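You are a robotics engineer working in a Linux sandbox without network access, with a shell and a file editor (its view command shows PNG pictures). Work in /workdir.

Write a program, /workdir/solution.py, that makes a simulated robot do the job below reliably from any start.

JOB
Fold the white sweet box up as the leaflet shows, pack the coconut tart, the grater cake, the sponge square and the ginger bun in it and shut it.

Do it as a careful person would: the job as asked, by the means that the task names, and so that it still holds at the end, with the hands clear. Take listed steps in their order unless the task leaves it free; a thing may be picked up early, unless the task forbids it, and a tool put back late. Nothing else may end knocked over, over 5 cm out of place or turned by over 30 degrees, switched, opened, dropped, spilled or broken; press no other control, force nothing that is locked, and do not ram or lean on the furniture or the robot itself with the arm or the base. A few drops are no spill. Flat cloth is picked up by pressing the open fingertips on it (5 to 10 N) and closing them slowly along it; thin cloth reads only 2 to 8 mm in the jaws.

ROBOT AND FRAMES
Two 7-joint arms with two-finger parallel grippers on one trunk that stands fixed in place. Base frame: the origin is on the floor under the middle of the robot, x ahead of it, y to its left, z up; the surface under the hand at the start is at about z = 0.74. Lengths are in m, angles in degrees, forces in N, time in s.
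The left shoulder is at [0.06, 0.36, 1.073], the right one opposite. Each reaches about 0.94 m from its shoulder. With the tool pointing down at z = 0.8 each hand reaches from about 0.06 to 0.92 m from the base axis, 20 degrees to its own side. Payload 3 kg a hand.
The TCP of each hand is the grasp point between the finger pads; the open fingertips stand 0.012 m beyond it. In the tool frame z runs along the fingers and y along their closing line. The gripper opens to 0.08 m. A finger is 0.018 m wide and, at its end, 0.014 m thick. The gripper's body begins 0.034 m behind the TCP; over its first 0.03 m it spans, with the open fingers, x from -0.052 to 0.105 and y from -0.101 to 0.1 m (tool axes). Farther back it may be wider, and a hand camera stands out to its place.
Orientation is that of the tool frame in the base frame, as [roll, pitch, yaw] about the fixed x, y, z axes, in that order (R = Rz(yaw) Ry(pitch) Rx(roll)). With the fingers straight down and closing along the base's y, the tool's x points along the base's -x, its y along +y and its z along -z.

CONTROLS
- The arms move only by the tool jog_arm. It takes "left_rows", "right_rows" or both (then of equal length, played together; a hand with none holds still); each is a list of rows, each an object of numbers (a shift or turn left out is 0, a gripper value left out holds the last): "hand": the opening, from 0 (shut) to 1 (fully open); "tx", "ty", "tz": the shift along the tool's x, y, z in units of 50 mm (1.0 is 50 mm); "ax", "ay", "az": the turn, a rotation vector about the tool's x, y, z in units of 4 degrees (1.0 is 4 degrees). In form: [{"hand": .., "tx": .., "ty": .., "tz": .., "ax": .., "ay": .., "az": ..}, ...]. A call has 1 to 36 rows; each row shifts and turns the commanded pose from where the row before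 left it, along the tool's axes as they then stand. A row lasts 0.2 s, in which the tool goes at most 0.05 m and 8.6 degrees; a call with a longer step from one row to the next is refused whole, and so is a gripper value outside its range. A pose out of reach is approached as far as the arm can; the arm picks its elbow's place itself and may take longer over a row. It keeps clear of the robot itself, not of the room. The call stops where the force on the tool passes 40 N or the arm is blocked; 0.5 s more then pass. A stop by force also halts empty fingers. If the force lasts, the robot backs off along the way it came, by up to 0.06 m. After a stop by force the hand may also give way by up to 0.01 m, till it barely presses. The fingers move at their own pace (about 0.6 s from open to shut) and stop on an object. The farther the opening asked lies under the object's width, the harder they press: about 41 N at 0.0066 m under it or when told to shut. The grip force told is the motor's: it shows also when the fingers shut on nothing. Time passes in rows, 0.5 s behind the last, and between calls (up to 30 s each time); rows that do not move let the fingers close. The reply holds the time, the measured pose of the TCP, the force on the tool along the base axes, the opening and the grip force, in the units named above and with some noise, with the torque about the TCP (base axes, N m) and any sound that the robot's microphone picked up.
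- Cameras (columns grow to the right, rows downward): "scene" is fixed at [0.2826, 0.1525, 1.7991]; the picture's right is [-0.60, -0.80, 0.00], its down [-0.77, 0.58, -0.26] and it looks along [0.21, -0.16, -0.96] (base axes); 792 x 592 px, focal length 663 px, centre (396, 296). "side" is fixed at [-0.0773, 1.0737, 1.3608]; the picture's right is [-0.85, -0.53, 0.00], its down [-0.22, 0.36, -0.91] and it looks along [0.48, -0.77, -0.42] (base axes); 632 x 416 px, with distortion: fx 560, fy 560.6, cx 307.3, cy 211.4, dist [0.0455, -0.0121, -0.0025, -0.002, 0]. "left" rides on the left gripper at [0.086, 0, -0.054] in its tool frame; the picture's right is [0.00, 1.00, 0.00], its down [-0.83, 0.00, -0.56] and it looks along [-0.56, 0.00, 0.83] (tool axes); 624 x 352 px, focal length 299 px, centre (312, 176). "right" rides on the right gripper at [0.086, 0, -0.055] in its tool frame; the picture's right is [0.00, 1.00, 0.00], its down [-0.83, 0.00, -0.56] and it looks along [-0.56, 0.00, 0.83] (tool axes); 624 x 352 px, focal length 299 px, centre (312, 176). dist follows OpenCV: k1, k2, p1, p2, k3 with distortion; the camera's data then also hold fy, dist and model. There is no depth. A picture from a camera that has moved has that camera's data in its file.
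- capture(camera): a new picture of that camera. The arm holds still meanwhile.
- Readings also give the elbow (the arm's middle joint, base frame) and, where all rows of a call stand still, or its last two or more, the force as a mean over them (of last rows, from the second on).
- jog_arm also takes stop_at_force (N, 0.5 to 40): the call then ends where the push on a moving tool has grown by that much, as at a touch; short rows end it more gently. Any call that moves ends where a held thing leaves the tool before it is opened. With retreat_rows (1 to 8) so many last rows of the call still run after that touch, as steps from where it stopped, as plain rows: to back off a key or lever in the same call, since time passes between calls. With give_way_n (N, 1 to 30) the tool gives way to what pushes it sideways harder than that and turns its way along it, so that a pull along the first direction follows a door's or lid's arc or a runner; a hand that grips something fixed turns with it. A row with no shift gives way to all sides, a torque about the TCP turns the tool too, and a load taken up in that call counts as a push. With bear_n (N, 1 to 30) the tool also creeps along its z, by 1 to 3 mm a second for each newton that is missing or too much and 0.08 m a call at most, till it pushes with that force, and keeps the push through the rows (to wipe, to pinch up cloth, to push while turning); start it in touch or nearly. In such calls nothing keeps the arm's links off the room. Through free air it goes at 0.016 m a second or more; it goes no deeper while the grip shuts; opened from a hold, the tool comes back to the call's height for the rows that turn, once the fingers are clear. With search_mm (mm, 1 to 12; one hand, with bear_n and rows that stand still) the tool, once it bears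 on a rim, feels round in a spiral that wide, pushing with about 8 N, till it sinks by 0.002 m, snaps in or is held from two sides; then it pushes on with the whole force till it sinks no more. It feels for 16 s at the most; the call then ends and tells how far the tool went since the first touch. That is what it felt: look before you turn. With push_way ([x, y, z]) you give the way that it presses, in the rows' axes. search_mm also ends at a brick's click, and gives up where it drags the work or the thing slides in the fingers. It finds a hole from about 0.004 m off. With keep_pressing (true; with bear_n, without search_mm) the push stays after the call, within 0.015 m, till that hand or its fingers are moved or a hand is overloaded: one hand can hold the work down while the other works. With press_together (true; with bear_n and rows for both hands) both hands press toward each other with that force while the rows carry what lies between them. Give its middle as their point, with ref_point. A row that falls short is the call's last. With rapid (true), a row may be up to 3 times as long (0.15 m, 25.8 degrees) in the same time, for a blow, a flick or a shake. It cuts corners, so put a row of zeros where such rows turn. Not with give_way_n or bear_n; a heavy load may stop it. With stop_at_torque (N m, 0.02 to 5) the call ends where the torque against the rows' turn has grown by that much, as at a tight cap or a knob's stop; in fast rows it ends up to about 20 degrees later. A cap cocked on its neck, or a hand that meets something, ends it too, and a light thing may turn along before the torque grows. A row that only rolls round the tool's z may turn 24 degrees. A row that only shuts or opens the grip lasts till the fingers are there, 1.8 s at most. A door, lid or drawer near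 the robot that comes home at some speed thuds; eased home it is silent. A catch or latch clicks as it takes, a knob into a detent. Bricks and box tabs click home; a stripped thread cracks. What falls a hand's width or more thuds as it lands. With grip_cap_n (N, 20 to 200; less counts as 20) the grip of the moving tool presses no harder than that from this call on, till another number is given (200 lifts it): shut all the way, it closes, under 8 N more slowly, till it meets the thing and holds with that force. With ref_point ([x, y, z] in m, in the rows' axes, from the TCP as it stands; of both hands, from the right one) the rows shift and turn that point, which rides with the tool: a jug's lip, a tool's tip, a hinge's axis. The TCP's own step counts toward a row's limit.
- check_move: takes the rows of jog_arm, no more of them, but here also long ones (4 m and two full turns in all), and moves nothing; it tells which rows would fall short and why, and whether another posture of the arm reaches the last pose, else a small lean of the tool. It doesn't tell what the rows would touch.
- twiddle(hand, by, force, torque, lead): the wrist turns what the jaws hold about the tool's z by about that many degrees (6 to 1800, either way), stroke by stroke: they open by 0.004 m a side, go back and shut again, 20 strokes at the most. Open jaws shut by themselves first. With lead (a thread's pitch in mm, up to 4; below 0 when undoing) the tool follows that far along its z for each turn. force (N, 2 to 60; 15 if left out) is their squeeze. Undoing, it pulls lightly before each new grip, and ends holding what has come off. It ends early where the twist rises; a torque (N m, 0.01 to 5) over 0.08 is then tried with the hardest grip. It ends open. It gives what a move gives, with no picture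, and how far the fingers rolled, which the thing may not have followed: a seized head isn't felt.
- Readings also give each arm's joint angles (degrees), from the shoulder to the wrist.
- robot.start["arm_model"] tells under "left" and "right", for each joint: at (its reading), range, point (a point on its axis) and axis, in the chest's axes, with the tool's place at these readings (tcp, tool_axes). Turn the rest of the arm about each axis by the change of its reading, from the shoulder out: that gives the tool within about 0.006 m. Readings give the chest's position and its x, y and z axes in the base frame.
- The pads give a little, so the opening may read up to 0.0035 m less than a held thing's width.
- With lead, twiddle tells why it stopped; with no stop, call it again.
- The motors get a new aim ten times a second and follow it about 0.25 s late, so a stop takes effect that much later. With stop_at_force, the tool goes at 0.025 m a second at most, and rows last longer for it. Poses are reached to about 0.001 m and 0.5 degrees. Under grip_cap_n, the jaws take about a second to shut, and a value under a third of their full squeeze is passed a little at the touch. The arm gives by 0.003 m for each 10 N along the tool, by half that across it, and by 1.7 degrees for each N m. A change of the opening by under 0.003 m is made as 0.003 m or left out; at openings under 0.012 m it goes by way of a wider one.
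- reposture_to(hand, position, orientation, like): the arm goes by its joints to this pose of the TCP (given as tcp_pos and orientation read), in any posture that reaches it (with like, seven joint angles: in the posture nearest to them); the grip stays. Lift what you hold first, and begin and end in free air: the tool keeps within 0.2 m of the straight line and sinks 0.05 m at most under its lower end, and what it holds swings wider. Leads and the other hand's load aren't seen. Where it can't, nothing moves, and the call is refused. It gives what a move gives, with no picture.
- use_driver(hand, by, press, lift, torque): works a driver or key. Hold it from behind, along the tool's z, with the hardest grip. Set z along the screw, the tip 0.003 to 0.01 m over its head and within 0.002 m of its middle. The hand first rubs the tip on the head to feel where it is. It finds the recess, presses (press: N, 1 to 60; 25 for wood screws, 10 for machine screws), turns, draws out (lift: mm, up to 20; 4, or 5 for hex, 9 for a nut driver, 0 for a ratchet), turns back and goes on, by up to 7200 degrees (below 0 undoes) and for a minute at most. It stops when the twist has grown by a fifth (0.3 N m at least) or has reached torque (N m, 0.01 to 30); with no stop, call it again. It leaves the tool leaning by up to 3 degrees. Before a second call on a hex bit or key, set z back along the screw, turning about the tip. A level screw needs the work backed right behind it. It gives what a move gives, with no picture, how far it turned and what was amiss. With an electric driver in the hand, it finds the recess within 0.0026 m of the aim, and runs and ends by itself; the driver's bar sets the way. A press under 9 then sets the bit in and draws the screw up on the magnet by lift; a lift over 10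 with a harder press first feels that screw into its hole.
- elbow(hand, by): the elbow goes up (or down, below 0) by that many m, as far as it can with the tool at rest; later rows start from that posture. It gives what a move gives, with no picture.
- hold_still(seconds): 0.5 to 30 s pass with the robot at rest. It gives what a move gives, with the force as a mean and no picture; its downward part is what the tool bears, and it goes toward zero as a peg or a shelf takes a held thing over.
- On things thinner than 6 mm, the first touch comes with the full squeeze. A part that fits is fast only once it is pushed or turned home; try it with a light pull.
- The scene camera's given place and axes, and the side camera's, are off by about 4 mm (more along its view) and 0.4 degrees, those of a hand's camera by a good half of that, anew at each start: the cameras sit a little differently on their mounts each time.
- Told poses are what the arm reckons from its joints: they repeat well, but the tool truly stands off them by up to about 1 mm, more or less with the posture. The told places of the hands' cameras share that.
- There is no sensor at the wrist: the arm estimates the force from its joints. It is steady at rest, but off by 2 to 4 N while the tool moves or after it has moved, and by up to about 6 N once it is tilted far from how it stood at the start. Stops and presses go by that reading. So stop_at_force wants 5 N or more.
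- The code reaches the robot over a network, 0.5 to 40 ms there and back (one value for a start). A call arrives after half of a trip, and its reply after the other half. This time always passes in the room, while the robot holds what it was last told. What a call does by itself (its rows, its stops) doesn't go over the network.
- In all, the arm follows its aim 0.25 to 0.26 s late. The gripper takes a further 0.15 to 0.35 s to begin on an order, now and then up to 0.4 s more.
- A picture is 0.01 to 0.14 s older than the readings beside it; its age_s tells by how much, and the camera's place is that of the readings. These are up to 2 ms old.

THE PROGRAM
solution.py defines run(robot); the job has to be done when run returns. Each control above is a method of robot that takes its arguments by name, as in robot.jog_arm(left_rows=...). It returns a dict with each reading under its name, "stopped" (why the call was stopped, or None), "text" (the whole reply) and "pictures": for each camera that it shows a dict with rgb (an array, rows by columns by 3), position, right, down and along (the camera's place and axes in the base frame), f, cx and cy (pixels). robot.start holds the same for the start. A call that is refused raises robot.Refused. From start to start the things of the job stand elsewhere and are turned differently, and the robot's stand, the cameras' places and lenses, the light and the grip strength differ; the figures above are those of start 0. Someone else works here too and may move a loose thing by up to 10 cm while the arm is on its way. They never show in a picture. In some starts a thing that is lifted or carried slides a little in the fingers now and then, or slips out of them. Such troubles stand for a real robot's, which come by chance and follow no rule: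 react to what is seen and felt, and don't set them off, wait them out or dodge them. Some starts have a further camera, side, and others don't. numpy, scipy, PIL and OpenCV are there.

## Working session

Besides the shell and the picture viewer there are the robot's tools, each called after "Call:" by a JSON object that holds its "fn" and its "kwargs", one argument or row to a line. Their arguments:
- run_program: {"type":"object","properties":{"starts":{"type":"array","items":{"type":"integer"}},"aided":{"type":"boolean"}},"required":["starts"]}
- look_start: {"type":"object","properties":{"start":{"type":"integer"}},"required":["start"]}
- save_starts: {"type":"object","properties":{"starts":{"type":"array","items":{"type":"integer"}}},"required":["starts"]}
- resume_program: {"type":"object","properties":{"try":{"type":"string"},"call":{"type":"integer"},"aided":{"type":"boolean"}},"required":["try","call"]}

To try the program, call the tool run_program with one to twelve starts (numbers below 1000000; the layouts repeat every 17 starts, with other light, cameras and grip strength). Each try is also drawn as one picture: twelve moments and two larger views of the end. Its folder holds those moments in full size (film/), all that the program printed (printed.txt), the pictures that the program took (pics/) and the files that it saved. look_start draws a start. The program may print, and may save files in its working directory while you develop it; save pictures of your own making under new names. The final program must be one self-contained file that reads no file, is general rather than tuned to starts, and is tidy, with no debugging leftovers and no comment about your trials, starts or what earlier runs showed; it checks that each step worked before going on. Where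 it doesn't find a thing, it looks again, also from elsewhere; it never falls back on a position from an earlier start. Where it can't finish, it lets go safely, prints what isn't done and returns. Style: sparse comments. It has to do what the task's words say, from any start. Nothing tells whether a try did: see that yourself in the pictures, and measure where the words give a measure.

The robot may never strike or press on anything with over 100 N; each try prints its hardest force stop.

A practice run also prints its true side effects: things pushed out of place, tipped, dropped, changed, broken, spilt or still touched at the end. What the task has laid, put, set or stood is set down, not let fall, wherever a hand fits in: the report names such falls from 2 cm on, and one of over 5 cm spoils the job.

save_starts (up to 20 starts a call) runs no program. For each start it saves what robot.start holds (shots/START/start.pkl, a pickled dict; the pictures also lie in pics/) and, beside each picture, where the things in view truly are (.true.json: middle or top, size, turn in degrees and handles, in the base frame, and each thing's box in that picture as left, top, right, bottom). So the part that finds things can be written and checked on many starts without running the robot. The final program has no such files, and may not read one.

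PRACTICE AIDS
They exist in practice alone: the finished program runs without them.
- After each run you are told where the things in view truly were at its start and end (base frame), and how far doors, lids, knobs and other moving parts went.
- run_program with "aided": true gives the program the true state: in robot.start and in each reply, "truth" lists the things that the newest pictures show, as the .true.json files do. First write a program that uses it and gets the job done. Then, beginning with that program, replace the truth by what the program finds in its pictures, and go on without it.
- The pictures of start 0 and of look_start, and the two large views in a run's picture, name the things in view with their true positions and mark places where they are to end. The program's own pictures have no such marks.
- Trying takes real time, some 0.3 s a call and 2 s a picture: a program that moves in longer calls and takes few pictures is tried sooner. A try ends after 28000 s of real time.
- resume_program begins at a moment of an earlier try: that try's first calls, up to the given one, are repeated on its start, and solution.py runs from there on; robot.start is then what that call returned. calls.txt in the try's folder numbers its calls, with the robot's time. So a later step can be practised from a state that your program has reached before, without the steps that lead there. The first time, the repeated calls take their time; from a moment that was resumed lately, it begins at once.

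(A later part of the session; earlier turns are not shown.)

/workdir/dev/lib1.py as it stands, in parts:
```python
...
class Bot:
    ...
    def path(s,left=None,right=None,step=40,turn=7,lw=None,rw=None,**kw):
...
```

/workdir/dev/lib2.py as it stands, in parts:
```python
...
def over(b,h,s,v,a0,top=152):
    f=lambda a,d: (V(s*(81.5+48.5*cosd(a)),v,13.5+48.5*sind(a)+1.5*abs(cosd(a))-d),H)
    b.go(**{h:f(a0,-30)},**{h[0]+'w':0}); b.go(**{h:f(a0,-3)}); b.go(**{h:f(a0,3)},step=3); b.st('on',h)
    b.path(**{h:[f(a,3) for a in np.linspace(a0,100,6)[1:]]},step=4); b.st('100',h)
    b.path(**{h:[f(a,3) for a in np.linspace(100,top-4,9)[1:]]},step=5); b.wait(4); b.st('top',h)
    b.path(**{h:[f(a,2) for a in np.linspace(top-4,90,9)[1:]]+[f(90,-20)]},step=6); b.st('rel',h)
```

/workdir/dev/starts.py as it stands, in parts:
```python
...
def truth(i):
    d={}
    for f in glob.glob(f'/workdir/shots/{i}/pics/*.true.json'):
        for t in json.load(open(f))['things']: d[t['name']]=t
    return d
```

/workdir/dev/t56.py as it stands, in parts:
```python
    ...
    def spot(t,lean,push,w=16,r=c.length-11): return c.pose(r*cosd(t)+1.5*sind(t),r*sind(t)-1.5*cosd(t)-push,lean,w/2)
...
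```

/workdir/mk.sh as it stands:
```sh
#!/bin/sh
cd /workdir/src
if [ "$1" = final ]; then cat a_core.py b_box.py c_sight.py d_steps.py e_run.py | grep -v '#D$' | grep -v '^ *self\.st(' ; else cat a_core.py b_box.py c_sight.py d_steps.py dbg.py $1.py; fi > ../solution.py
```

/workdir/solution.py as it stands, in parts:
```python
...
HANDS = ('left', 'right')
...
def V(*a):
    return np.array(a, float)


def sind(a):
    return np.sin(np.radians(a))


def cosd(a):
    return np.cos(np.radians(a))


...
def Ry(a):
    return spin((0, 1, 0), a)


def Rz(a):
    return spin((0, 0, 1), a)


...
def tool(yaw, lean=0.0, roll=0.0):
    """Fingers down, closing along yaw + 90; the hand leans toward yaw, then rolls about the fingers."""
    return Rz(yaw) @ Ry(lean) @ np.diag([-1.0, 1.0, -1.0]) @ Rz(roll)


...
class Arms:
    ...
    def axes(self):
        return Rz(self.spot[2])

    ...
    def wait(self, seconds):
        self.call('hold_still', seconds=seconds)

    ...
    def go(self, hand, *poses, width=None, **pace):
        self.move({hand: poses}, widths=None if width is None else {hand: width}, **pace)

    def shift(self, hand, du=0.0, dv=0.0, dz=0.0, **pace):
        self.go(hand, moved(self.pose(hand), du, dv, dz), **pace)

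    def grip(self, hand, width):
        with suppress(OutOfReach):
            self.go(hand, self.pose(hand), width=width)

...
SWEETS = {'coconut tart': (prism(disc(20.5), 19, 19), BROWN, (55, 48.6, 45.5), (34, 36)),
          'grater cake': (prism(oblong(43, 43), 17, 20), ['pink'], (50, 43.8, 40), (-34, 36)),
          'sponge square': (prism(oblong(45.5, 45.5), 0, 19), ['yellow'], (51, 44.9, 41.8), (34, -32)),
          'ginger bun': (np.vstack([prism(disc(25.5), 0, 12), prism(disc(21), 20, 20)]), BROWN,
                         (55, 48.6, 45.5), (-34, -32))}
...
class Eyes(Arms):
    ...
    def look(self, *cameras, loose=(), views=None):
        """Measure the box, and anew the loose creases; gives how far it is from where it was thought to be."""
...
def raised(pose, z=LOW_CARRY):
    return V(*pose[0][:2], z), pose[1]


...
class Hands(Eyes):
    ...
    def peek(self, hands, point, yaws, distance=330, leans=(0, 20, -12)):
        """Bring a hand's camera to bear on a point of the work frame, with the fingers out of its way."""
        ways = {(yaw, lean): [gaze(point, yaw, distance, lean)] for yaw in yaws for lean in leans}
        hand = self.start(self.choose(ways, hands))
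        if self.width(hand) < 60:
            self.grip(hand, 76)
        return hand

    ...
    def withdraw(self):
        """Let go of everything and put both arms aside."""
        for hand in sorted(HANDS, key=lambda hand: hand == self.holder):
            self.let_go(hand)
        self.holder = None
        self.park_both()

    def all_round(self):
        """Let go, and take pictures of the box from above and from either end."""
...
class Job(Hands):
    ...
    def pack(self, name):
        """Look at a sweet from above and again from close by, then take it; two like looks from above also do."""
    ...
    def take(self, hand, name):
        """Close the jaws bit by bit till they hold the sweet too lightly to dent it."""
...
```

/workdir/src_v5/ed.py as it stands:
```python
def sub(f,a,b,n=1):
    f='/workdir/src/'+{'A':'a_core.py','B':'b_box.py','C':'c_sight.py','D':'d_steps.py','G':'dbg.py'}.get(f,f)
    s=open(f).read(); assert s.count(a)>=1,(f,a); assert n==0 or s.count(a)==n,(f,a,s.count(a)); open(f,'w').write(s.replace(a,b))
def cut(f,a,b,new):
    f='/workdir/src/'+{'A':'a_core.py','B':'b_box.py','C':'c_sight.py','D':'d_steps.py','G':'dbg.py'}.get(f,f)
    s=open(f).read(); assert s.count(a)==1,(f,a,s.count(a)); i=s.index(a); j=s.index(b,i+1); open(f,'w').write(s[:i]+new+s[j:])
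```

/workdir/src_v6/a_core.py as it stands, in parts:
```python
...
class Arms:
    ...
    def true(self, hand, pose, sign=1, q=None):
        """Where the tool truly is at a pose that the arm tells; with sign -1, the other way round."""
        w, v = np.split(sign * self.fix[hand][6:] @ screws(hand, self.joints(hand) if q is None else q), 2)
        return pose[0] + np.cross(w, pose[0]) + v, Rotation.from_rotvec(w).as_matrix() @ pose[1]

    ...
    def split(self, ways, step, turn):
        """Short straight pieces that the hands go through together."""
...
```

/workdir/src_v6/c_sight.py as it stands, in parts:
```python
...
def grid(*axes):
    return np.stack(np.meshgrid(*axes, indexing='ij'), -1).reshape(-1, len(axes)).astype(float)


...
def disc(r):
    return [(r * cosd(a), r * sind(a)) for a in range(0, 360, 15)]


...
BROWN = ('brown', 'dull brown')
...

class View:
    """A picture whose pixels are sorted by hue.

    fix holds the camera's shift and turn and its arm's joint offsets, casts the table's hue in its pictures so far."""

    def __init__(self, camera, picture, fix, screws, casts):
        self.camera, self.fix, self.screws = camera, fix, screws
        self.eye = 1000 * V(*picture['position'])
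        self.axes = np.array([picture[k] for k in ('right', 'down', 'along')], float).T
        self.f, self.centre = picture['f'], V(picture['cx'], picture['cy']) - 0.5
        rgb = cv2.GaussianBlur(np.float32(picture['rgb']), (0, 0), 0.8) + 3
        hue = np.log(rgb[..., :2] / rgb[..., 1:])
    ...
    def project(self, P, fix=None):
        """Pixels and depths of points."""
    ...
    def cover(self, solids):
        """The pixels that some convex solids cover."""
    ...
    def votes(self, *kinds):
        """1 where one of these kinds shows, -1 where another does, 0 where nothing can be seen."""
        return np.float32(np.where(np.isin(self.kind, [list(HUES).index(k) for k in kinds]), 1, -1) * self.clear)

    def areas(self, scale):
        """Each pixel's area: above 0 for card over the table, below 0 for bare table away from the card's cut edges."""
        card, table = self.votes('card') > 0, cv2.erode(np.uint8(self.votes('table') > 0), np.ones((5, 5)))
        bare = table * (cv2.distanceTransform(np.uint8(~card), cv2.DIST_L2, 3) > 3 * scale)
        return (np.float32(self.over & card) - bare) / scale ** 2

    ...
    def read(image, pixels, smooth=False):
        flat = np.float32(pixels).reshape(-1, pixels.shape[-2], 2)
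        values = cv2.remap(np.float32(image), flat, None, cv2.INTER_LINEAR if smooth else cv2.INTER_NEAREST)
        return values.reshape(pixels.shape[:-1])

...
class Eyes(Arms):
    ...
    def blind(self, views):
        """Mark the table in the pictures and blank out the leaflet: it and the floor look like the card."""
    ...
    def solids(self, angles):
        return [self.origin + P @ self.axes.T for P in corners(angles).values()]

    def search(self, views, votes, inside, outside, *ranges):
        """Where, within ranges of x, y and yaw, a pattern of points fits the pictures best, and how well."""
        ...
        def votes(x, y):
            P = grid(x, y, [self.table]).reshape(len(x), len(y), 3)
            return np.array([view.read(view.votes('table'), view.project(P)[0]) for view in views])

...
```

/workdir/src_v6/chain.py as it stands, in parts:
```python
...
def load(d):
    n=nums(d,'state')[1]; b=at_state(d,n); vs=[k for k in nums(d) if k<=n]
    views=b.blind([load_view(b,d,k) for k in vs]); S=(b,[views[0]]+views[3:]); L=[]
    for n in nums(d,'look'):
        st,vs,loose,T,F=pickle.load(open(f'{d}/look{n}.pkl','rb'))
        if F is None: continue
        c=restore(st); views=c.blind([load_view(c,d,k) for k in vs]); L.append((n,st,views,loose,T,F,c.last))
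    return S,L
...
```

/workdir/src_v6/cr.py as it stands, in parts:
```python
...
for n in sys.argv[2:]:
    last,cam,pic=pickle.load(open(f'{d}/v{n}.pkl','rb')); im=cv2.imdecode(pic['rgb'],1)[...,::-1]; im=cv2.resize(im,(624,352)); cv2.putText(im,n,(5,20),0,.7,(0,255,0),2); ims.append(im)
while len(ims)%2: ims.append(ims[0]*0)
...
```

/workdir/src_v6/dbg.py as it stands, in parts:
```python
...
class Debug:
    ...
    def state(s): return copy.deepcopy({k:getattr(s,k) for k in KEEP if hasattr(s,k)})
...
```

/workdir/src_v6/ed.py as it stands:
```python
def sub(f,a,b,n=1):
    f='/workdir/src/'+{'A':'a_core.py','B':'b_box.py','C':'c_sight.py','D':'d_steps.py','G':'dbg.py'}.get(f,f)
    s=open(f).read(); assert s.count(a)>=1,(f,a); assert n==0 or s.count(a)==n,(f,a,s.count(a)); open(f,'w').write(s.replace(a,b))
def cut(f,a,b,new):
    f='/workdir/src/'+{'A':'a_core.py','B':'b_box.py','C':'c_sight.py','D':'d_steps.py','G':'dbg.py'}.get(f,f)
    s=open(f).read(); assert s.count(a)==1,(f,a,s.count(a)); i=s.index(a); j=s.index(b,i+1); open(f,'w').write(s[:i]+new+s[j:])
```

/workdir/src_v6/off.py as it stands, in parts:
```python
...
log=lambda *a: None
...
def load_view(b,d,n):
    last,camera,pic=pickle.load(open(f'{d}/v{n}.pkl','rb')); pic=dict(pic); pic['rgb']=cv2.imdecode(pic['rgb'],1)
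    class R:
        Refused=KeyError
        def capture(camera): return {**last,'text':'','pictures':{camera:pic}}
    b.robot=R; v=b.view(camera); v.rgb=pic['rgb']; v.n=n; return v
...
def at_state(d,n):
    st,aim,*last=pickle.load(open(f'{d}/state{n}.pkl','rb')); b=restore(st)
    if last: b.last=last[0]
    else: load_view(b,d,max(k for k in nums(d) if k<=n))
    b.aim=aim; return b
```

View /tmp/m.png

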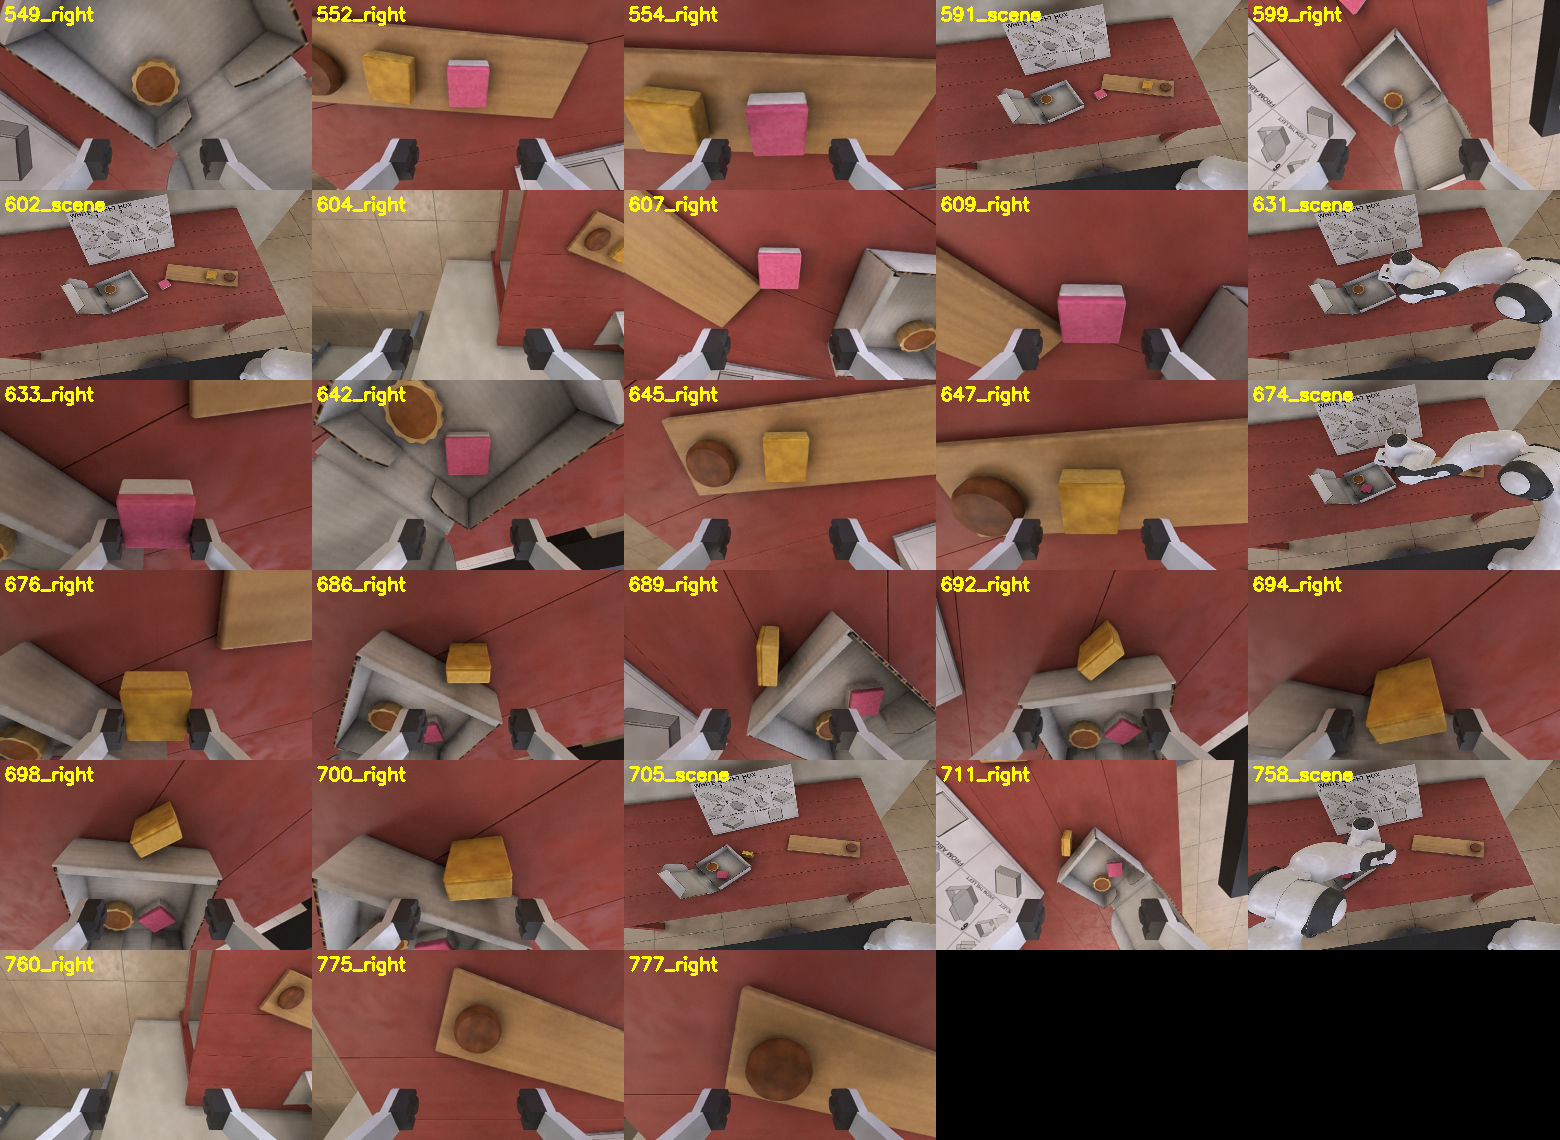

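```bash
cd /workdir && cat res.sh src/inj.py; python - <<'E'
import json,glob
f=glob.glob('shots/0/pics/*scene.true.json')+glob.glob('shots/0/*scene*.true.json')
for t in json.load(open(f[0])) if isinstance(json.load(open(f[0])),list) else json.load(open(f[0]))['things']:
    if t['name'] in ('coconut tart','grater cake','sponge square','ginger bun'): print(t)
E
grep -n "== pack\|== fold_lid_in" runs/164_start88/log.txt; grep -h "take\|keep" runs/164_start88/log.txt | awk '{printf "%s %s %.1f %.1f %.1f; ", $1,$2,$3,$4,$5}'; sed -n 630,660p runs/166_start122/calls.txt | tr '\n' ';'
```

```text
#!/bin/sh
# res.sh rundir n [tries]: build a test program that goes on from state<n>.pkl
cd /workdir; ./mk.sh t_all
python - "$@" <<'PY'
import sys,base64
d,n=sys.argv[1:3]; t=sys.argv[3] if len(sys.argv)>3 else 1
open('/workdir/solution.py','a').write(f"\nTRIES={t}\nRESUME=({n},{base64.b64encode(open(f'{d}/state{n}.pkl','rb').read())!r})\n")
PY
TRIES=4
def _attempt(s,step,*args,_old=Job.attempt):
    rng=np.random.default_rng(s.n)
    if step.__name__!='survey':
        a=rng.uniform(0,360); d=rng.uniform(40,100)*V(cosd(a),sind(a),0)
        if step.__name__=='pack' and rng.random()<.7:
            p,t=s.sweets[args[0]]; s.sweets[args[0]]=(p+d,t); c,A,h=s.things[args[0]]; s.things[args[0]]=(c+d,A,h); log(s.n,'INJECT sweet',d)
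        else:
            d[2]=rng.uniform(-15,15); s.spot=s.spot+d; s.note_box(); log(s.n,'INJECT box',d)
    return _old(s,step,*args)
Bot.attempt=_attempt
{'name': 'coconut tart', 'centre': [0.629, -0.336, 0.762], 'size': [0.052, 0.052, 0.02], 'yaw': 9.0, 'tilt': 0, 'foot_top_z': [0.752, 0.772], 'box': [479, 119, 510, 150]}
{'name': 'grater cake', 'centre': [0.616, -0.255, 0.762], 'size': [0.046, 0.042, 0.02], 'yaw': 13.0, 'tilt': 0, 'foot_top_z': [0.752, 0.772], 'box': [445, 148, 481, 184]}
{'name': 'sponge square', 'centre': [0.604, -0.174, 0.762], 'size': [0.047, 0.044, 0.02], 'yaw': 4.0, 'tilt': 0, 'foot_top_z': [0.752, 0.772], 'box': [411, 179, 449, 217]}
{'name': 'ginger bun', 'centre': [0.591, -0.093, 0.762], 'size': [0.052, 0.052, 0.02], 'yaw': 9.0, 'tilt': 0, 'foot_top_z': [0.752, 0.772], 'box': [381, 216, 412, 247]}
180:523 == pack coconut tart t=728
194:559 == pack grater cake t=772
209:600 == pack sponge square t=819
224:641 == pack ginger bun t=868
238:677 == fold_lid_in t=909
534 take 55.0 55.5 0.1; 539 take 48.6 48.8 1.1; 542 keep 48.8 1.4 0.0; 547 keep 48.8 1.2 0.0; 554 keep 48.8 1.0 0.0; 570 take 50.0 50.0 0.0; 575 take 43.8 44.0 0.0; 580 take 40.0 41.8 4.0; 583 keep 41.8 3.9 0.0; 588 keep 41.8 4.1 0.0; 595 keep 41.8 4.0 0.0; 611 take 51.0 50.7 0.0; 616 take 44.9 44.8 0.0; 621 take 41.8 43.7 3.6; 624 keep 42.9 2.7 0.0; 629 keep 43.7 3.8 0.0; 636 keep 43.7 4.4 0.0; 652 take 55.0 55.5 0.0; 657 take 48.6 48.8 0.9; 660 keep 48.8 0.8 0.0; 665 keep 48.8 0.9 0.0; 672 keep 48.8 1.0 0.0; 630 849.8 s capture;631 849.8 s capture;632 852.5 s jog_arm;633 853.5 s hold_still;634 854.5 s hold_still;635 855.5 s hold_still;636 856.4 s jog_arm;637 857.9 s jog_arm;638 859.1 s jog_arm;639 860.2 s jog_arm;640 861.7 s jog_arm;641 861.8 s capture;642 865.0 s reposture_to;643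 866.1 s jog_arm;644 866.1 s capture;645 868.6 s reposture_to;646 869.3 s jog_arm;647 869.3 s capture;648 871.6 s jog_arm;649 871.6 s capture;650 873.4 s jog_arm;651 874.8 s reposture_to;652 875.5 s jog_arm;653 875.6 s capture;654 877.6 s jog_arm;655 877.6 s capture;656 878.6 s jog_arm;657 879.9 s jog_arm;658 880.8 s jog_arm;659 883.3 s reposture_to;660 883.3 s capture;
```

```bash
cd /workdir && cat > src/t_drop.py <<'E'

TRIES=4
def truth_line(s,name):
    T=s.truth.get(name)
    return (name,name in s.seen,s.axes.T@(1000*V(*T['centre'])-s.origin),{k:T[k] for k in ('yaw','tilt','size','foot_top_z')},'boxyaw %.0f'%s.spot[2])
class Dropped(Exception): pass
def drop(s,name,u,v,yaw,z=80):
    def transfer(hand,name,grasp,lifted,gate,hop,over,place):
        s.go(hand,grasp,step=12); s.sweets.pop(name,None); s.take(hand,name)
        s.go(hand,lifted,raised(lifted,90),step=15)
        R=min((tool(yaw+k) for k in (0,90,180,270)),key=lambda R:Rotation.from_matrix(R.T@over[1]).magnitude())
        s.go(hand,(V(u,v,90),R),(V(u,v,z),R),step=25)
        s.grip(hand,70); s.wait(2); s.shift(hand,dz=60); s.things.pop(name,None)
        raise Dropped
    s.transfer=transfer
    with suppress(Dropped): s.pack(name)
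    del s.transfer
def drops(s):
    for name,args in DROPS.items(): drop(s,name,*args)
    views=s.all_round()
    for name in DROPS: log(s.n,'DROPPED',*truth_line(s,name))
    s.look(views=views)
    log('views',[v.n for v in views])
    for name in DROPS:
        p=s.axes.T@(1000*V(*s.truth[name]['centre'])-s.origin)
        vs=[]
        for yaws in ((-60,-90),(0,20),(70,100)):
            with suppress(Trouble): vs+=s.views(s.peek(HANDS,p,yaws,230))
        log('close',name,[v.n for v in vs])
    s.withdraw()
    pickle.dump((s.state(),s.aim,{k:x for k,x in s.last.items() if k not in ('pictures','text','truth')}),open(f'state{s.n}.pkl','wb'))
    pickle.dump({n:s.truth[n] for n in SWEETS},open('sweets.pkl','wb'))
    log('STATE',s.n)
Bot.work=drops
E
cat > drop.sh <<'E'
#!/bin/sh
cd /workdir; ./res.sh runs/164_start88 523 4; cat src/t_drop.py >> solution.py; echo "DROPS=dict(zip(SWEETS,$1))" >> solution.py
E
chmod +x drop.sh; ./drop.sh "[(98,30,45),(-45,-97,45),(45,-95,45),(-96,20,45)]"
```

```text
(no output)
```

Call:
{"fn": "resume_program", "kwargs": {
  "try": "164_start88",
  "call": 523,
  "aided": true
}}

```text
start 88: the program ran to its end; ended at 956 s after 156 calls; force stops 0; side effects: sweet grater cake was dropped, not set down; sweet bulla was dropped, not set down; coconut tart was let fall 5 cm into its place; grater cake was let fall 4 cm into its place; sponge square was let fall 4 cm into its place; ginger bun was let fall 6 cm into its place; picture: runs/167_start88/film.png
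truly, at the start (base frame, m): white sweet box middle [0.5, 0.208, 0.741], turned -7.0 degrees; coconut tart middle [0.635, -0.133, 0.762], turned 162.0 degrees; white sweet box inside top [0.501, 0.21, 0.743], turned -7.0 degrees; grater cake middle [0.609, -0.211, 0.762], turned 166.0 degrees; sponge square middle [0.583, -0.288, 0.762], turned 157.0 degrees; ginger bun middle [0.557, -0.366, 0.762], turned 162.0 degrees; cooling board middle [0.596, -0.249, 0.746], turned 162.0 degrees; white sweet box front wall middle [0.486, 0.098, 0.741], turned to -0.0 degrees (shut 90.0, open 0.0); white sweet box left side middle [0.395, 0.221, 0.741], turned to 0.0 degrees (shut 90.0, open 0.0); white sweet box wall top middle [0.483, 0.07, 0.741], turned to -0.0 degrees (shut 90.0, open 0.0); white sweet box right side middle [0.606, 0.195, 0.741], turned to 0.0 degrees (shut 90.0, open 0.0); white sweet box left front ear middle [0.381, 0.11, 0.741], turned to -0.0 degrees (shut 90.0, open 0.0); white sweet box back wall middle [0.514, 0.318, 0.741], turned to -0.0 degrees (shut 90.0, open 0.0); white sweet box inner wall middle [0.48, 0.043, 0.741], turned to 0.0 degrees (shut 90.0, open 0.0); white sweet box right front ear middle [0.592, 0.083, 0.741], turned to -0.0 degrees (shut 90.0, open 0.0); white sweet box left back ear middle [0.409, 0.331, 0.741], turned to 0.0 degrees (shut 90.0, open 0.0)
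truly, at the end (base frame, m): white sweet box middle [0.561, 0.12, 0.741], turned 20.0 degrees; coconut tart middle [0.655, 0.172, 0.765], turned -92.0 degrees; white sweet box inside top [0.561, 0.121, 0.743], turned 20.0 degrees; grater cake middle [0.527, 0.001, 0.761], turned 20.0 degrees; sponge square middle [0.613, 0.032, 0.762], turned 20.0 degrees; ginger bun middle [0.413, 0.088, 0.749], turned -24.0 degrees; white sweet box lid flap middle [0.502, 0.286, 0.926], turned to 100.1 degrees (shut 90.0, open 0.0); white sweet box right lid wing middle [0.594, 0.286, 0.858], turned to 60.3 degrees (shut 90.0, open 0.0)
truly, parts that move: white sweet box front wall turns from 90 (shut) to 0 (open) degrees: -0 at the start, -0.1 to 90.4 on the way, 89.4 at the end; white sweet box left side turns from 90 (shut) to 0 (open) degrees: 0 at the start, -0.1 to 152.1 on the way, 89 at the end; white sweet box wall top turns from 90 (shut) to 0 (open) degrees: -0 at the start, -0.1 to 101.3 on the way, 83.9 at the end; white sweet box right side turns from 90 (shut) to 0 (open) degrees: 0 at the start, 0 to 149.5 on the way, 89 at the end; white sweet box left front ear turns from 90 (shut) to 0 (open) degrees: -0 at the start, -42.2 to 109.9 on the way, 89.6 at the end; white sweet box back wall turns from 90 (shut) to 0 (open) degrees: -0 at the start, -0.7 to 43.6 on the way, 43.4 at the end; white sweet box inner wall turns from 90 (shut) to 0 (open) degrees: 0 at the start, -3.9 to 108.8 on the way, 95.2 at the end; white sweet box right front ear turns from 90 (shut) to 0 (open) degrees: -0 at the start, -31.6 to 110.8 on the way, 89.6 at the end
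```

```bash
cd /workdir && grep "DROPPED\|views\|close\|STATE\|TROUB" runs/167_start88/log.txt | cut -c1-220; cat > /tmp/sheet.py <<'E'
import sys,pickle,cv2,numpy as np
d=sys.argv[1]; ims=[]
for n in sys.argv[2:]:
    last,camera,pic=pickle.load(open(f'{d}/v{n}.pkl','rb')); im=cv2.imdecode(pic['rgb'],1)[...,::-1]
    h,w=im.shape[:2]; im=cv2.resize(np.ascontiguousarray(im[:,w//2-int(h*.6):w//2+int(h*.6)]),(300,250)); cv2.putText(im,n,(4,20),0,.6,(0,255,255),2); ims.append(im)
while len(ims)%4: ims.append(ims[0]*0)
cv2.imwrite('/tmp/m.png',np.vstack([np.hstack(ims[i:i+4]) for i in range(0,len(ims),4)]))
E
python /tmp/sheet.py runs/167_start88 $(grep "^close" runs/167_start88/log.txt | grep -o "[0-9][0-9][0-9]")
```

```text
645 DROPPED coconut tart True [106.4  17.4  25. ] {'yaw': -92.0, 'tilt': 72, 'size': [0.052, 0.052, 0.02], 'foot_top_z': [0.727, 0.802]} boxyaw 19
645 DROPPED grater cake True [ -71.  -101.5   21. ] {'yaw': 20.0, 'tilt': 90, 'size': [0.046, 0.042, 0.02], 'foot_top_z': [0.74, 0.782]} boxyaw 19
645 DROPPED sponge square True [  20.4 -100.7   22. ] {'yaw': 20.0, 'tilt': 90, 'size': [0.047, 0.044, 0.02], 'foot_top_z': [0.74, 0.784]} boxyaw 19
645 DROPPED ginger bun True [-149.7   18.3    9. ] {'yaw': -24.0, 'tilt': 176, 'size': [0.052, 0.052, 0.02], 'foot_top_z': [0.737, 0.762]} boxyaw 19
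views [638, 641, 645]
close coconut tart [650, 652, 654]
close grater cake [656, 658, 662]
close sponge square [664, 666, 668]
close ginger bun [671, 673, 675]
STATE 679
```

View /tmp/m.png

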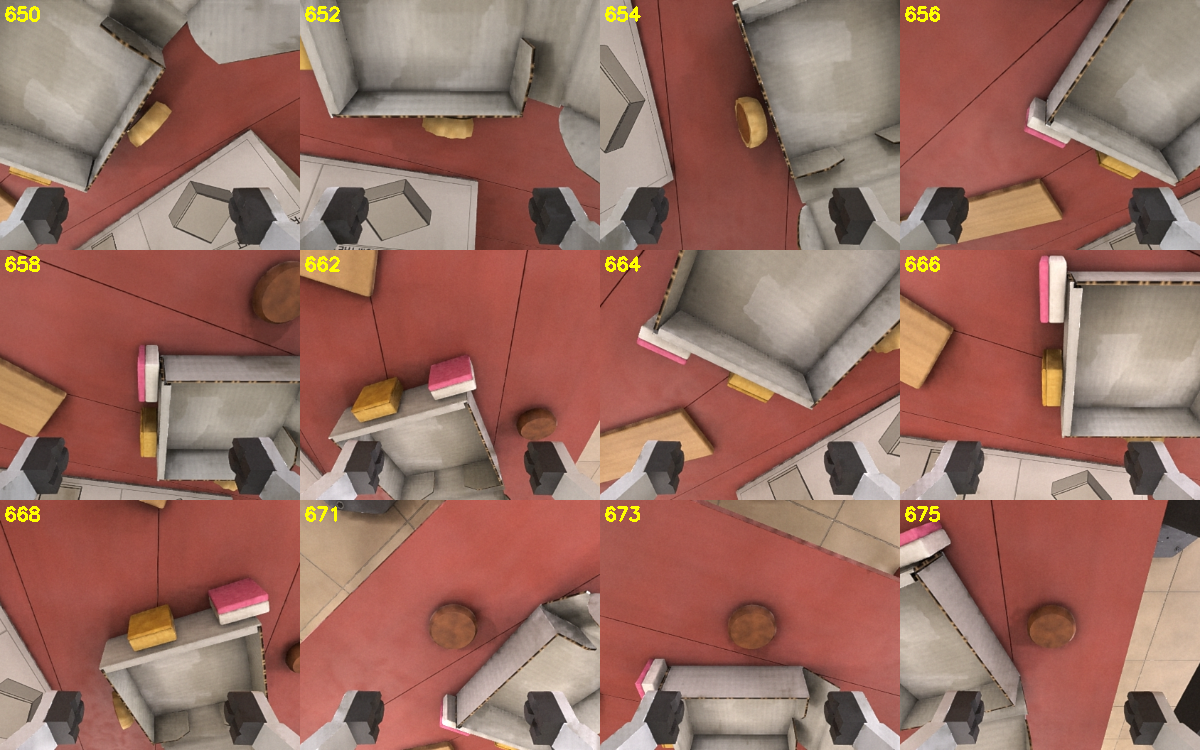

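```bash
cd /workdir && python - <<'E'
import cv2,numpy as np
ims=[]
for f in ('166_start122/pics/674_scene','166_start122/pics/705_scene','166_start122/pics/676_right','166_start122/pics/686_right'):
    im=cv2.imread('runs/'+f+'.png')
    if 'scene' in f: im=im[180:420,100:520]
    im=cv2.resize(im,(600,340)); cv2.putText(im,f.split('/')[-1],(4,20),0,.7,(0,255,255),2); ims.append(im)
import glob
fs=sorted(glob.glob('runs/166_start139/pics/*_right.png'),key=lambda p:int(p.split('/')[-1].split('_')[0]))
print([f.split('/')[-1] for f in fs[-22:]])
cv2.imwrite('/tmp/m.png',np.vstack([np.hstack(ims[i:i+2]) for i in (0,2)]))
E
sed -n 600,631p runs/166_start122/calls.txt | tr '\n' ';'
```

```text
['552_right.png', '554_right.png', '576_right.png', '585_right.png', '588_right.png', '590_right.png', '618_right.png', '627_right.png', '630_right.png', '632_right.png', '655_right.png', '664_right.png', '667_right.png', '669_right.png', '692_right.png', '701_right.png', '708_right.png', '717_right.png', '732_right.png', '748_right.png', '750_right.png', '759_right.png']
600 817.4 s jog_arm;601 817.4 s capture;602 819.1 s jog_arm;603 819.1 s capture;604 820.2 s jog_arm;605 821.3 s jog_arm;606 822.5 s hold_still;607 823.5 s hold_still;608 824.5 s hold_still;609 825.5 s hold_still;610 826.4 s jog_arm;611 827.6 s hold_still;612 828.6 s hold_still;613 829.6 s hold_still;614 830.6 s hold_still;615 832.0 s jog_arm;616 832.7 s jog_arm;617 833.9 s hold_still;618 834.9 s hold_still;619 835.9 s hold_still;620 836.9 s hold_still;621 837.9 s hold_still;622 839.0 s hold_still;623 840.0 s hold_still;624 840.9 s jog_arm;625 846.6 s jog_arm;626 847.6 s hold_still;627 848.6 s hold_still;628 849.6 s hold_still;629 849.6 s capture;630 849.8 s capture;631 849.8 s capture;
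```

View /tmp/m.png

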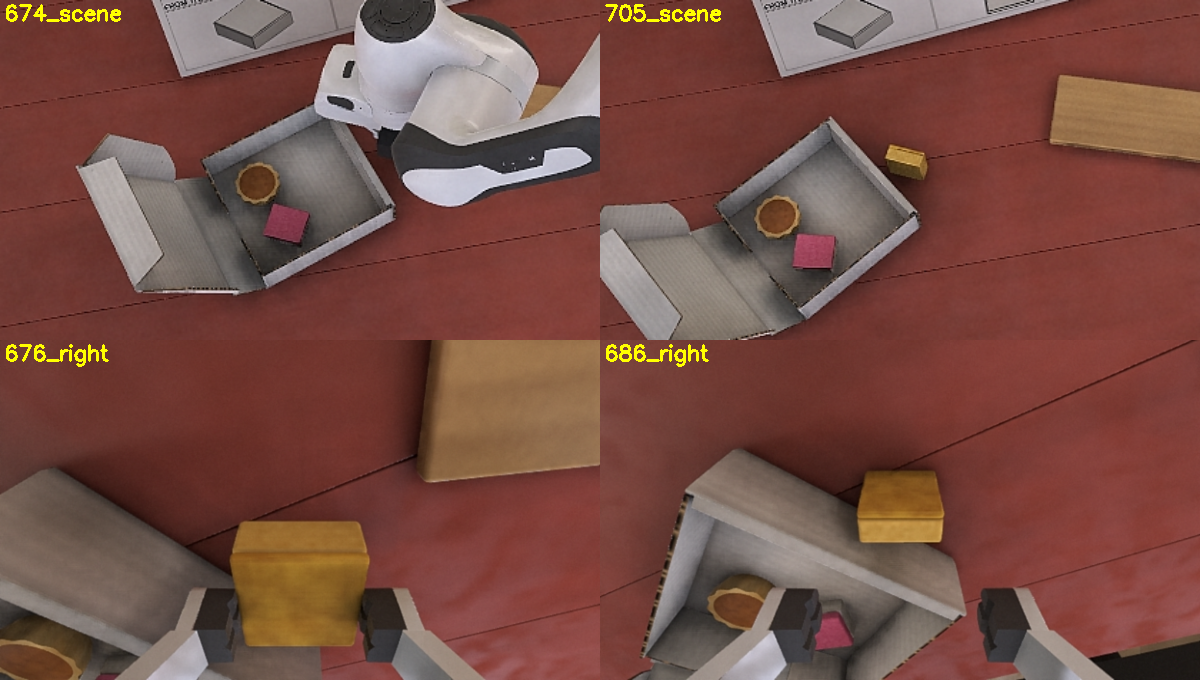

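```bash
cd /workdir && python - <<'E'
import cv2,numpy as np
ims=[]
for f in ('166_start122/pics/647_right','166_start122/pics/676_right','166_start139/pics/632_right','166_start139/pics/655_right'):
    im=cv2.imread('runs/'+f+'.png')[100:,150:480]
    im=cv2.resize(im,(400,305)); cv2.putText(im,f[9:12]+' '+f.split('/')[-1],(4,20),0,.7,(0,255,255),2); ims.append(im)
cv2.imwrite('/tmp/m.png',np.hstack(ims))
E
./mk.sh t_all; echo "TRIES=4
Bot.fold_lid_in=halt" >> solution.py
```

```text
(no output)
```

View /tmp/m.png

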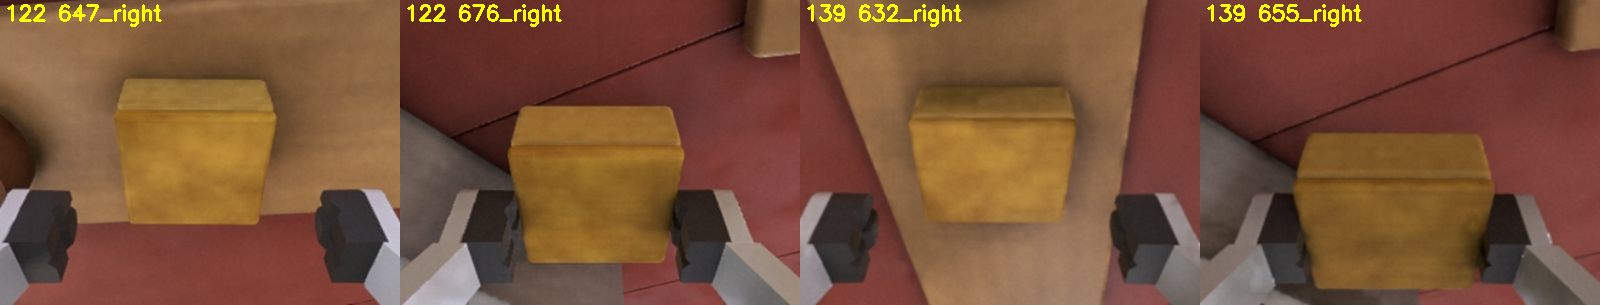

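```bash
cd /workdir && cp dev/final_165.py solution.py && PYTHONPATH=src python - <<'E'
from ed import *
sub('C','''

class View:
''','''PASTRY = ('yellow', 'wood')


def patches(square, *profile):
    """A body's surface about its middle: for each band of colour, points and normals as long as their areas."""
    ring = np.array(disc(1))
    ring = ring / np.abs(ring).max(1, keepdims=True) if square else ring
    bands = []
    for (r0, z0, _), (r1, z1, colours) in zip(((0, 0, None), *profile), profile):
        steps = np.linspace((r0, z0 - 10), (r1, z1 - 10), int(np.hypot(r1 - r0, z1 - z0) / 7) + 2)
        P = np.array([np.c_[r * ring, np.full(len(ring), z)] for r, z in steps])
        Q = np.roll(P, -1, 1)
        bands.append((colours, ((P[:-1] + P[1:] + Q[:-1] + Q[1:]) / 4).reshape(-1, 3),
                      np.cross(Q[1:] - P[:-1], P[1:] - Q[:-1]).reshape(-1, 3) / 2))
    return bands


# round or square, and the radius, height and colours of each band from the foot to the top
PROFILES = {'coconut tart': (False, (19.5, 0, PASTRY), (25.5, 20, PASTRY), (20.5, 20, PASTRY), (0, 19, BROWN)),
            'grater cake': (True, (22, 0, ['card']), (22, 12, ['card']), (22, 20, ['pink']), (0, 20, ['pink'])),
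            'sponge square': (True, (23, 0, ['yellow']), (23, 20, ['yellow']), (0, 20, ['yellow'])),
            'ginger bun': (False, (25, 0, BROWN), (26, 11, BROWN), (20, 18.5, BROWN), (0, 20, BROWN))}


def stature(name, tilt):
    """How high the middle of a tilted sweet is over what it rests on."""
    return np.max([r * np.abs(sind(tilt)) - (z - 10) * cosd(tilt) for r, z, _ in PROFILES[name][1:]], 0)


class View:
''')
open('src/c_sight.py','a').write('''
    def likeness(self, views, name):
        """A function that tells for poses of a sweet how much of it, in square mm to a picture, shows as it should."""
        others = [centre + (grid(*[(-1, 1)] * 3) * half) @ axes.T
                  for other, (centre, axes, half) in self.things.items() if other in SWEETS and other != name]
        board = [centre + (grid(*[(-1, 1)] * 3) * (half + 4)) @ axes.T
                 for other, (centre, axes, half) in self.things.items() if other == 'board']
        terms = []
        for view in views:
            box = (view.votes('card') > 0) & (view.cover(self.solids(self.angles)) | ~view.over)
            wood, taken = (view.votes('wood') > 0) & view.cover(board), view.cover(others)
            for colours, points, normals in patches(*PROFILES[name]):
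                vote = np.where(box, -0.3 * ('card' not in colours), view.votes(*colours))
                vote = np.where(wood, -0.3, np.where(taken, np.minimum(vote, 0) / 3, vote))
                terms.append((view, cv2.GaussianBlur(np.float32(vote), (0, 0), 2), points, normals))

        def score(centres, R):
            total, R = 0, np.swapaxes(R, -1, -2)
            for view, vote, points, normals in terms:
                P = centres[:, None] + points @ R
                ray = view.eye - P
                area = np.maximum((normals @ R * ray).sum(-1), 0) / np.linalg.norm(ray, axis=-1)
                total = total + (area * view.read(vote, view.project(P)[0], True)).sum(1)
            return total / len(views)

        return score

    def find_fallen(self, views, name, around=None):
        """Look for a sweet that may lie any way; gives its middle, where its top faces and its tilt, or None."""
        score, dice = self.likeness(views, name), np.random.default_rng(0)

        def middle(rows):
            return np.c_[rows[:, :2], self.table + rows[:, 2] + stature(name, rows[:, 4])]

        def rate(rows):
            return score(middle(rows), Rz(rows[:, 3]) @ Ry(rows[:, 4])) - 3 * rows[:, 2] - 0.3 * rows[:, 4]

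        if around is None:
            x, y = np.arange(self.top[0], 950, 16), np.arange(-600, 600, 16)
            rows = np.vstack([grid(x, y, [3], [0], (0, 180)), grid(x, y, [0], (0, 90, 180, 270), [90])])
            around = rows[np.argmax(rate(rows))]
        most = 90 if name == 'sponge square' else 180
        rows = grid(around[:1], around[1:2], [3], np.arange(0, 360, 60), np.arange(0, most + 1, 45))
        for size in np.geomspace(10, 0.4, 22):
            tries = rows + dice.normal(size=(14, *rows.shape)) * size * (1, 1, 0.7, 3, 3)
            tries = np.clip(np.r_[rows[None], tries], (-1e4, -1e4, 0, -1e4, 0), (1e4, 1e4, 35, 1e4, most))
            rates = rate(tries.reshape(-1, 5)).reshape(len(tries), -1)
            rows = tries[rates.argmax(0), np.arange(len(rows))]
        best = rates.max(0).argmax()
        log('  fallen', name, rows[best], round(rates.max()), [round(rates.max(0)[np.abs(rows[:, 4] - a) < 45].max(initial=0)) for a in (0, 90, 180)])  #D
        return (middle(rows)[best], *rows[best, 3:]) if rates.max() > 150 else None
''')
E
cat > /tmp/fal.py <<'E'
import sys,re; sys.path.insert(0,'/workdir/src')
import off
from off import *
off.log=lambda *a: print(*a)
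for d in sys.argv[1:]:
    L=open(d+'/log.txt').read(); n=int(re.search(r'STATE (\d+)',L)[1]); T=pickle.load(open(d+'/sweets.pkl','rb'))
    far=eval(re.search(r'^views (.*)',L,re.M)[1])
    for name,vs in re.findall(r'^close (.*) (\[.*\])',L,re.M):
        b=at_state(d,n)
        for o in SWEETS:
            b.things.pop(o,None)
            if o!=name: b.things[o]=(1000*V(*T[o]['centre']),np.eye(3),V(23,23,10))
        c=1000*V(*T[name]['centre']); t=time.time()
        r=b.find_fallen(b.blind([load_view(b,d,k) for k in far]),name)
        r2=b.find_fallen(b.blind([load_view(b,d,k) for k in eval(vs)]),name,r[0] if r else c)
        print(name,'true tilt',T[name]['tilt'],*[x and (x[0]-c,round(x[1]-b.spot[2])%360,round(x[2])) for x in (r,r2)],'%.1fs'%(time.time()-t))
E
python /tmp/fal.py runs/167_start88
```

```text
  fallen coconut tart [ 387.6 -643.4    0.   239.5  144.7] 613 [0, 0, 613]
  fallen coconut tart [ 384.7 -642.5    0.   -15.3    0. ] 0 [0, 0, 0]
coconut tart true tilt 72 (array([-267.4, -815.4,   -2.1]), 220, 145) None 5.3s
  fallen grater cake [526.7   0.5   0.  -69.8  90.6] 537 [0, 537, 186]
  fallen grater cake [526.7   0.6   0.  291.   90. ] 880 [0, 880, 236]
grater cake true tilt 90 (array([-0.3, -0.5,  1.1]), 270, 91) (array([-0.3, -0.4,  1. ]), 271, 90) 6.5s
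  fallen sponge square [823.6 178.4   0.  -40.1   0. ] 0 [0, 0, 0]
  fallen sponge square [612.2  31.3   0.  -70.4  90. ] 689 [488, 689, 0]
sponge square true tilt 90 None (array([-0.8, -0.7,  1. ]), 270, 90) 4.9s
  fallen ginger bun [413.5  88.    0.  -18.9 176.5] 1661 [1653, 0, 1661]
  fallen ginger bun [412.1  88.2   0.  283.2 176.1] 1665 [1654, 0, 1665]
ginger bun true tilt 176 (array([0.5, 0. , 1. ]), 321, 177) (array([-0.9,  0.2,  1. ]), 264, 176) 5.7s
```

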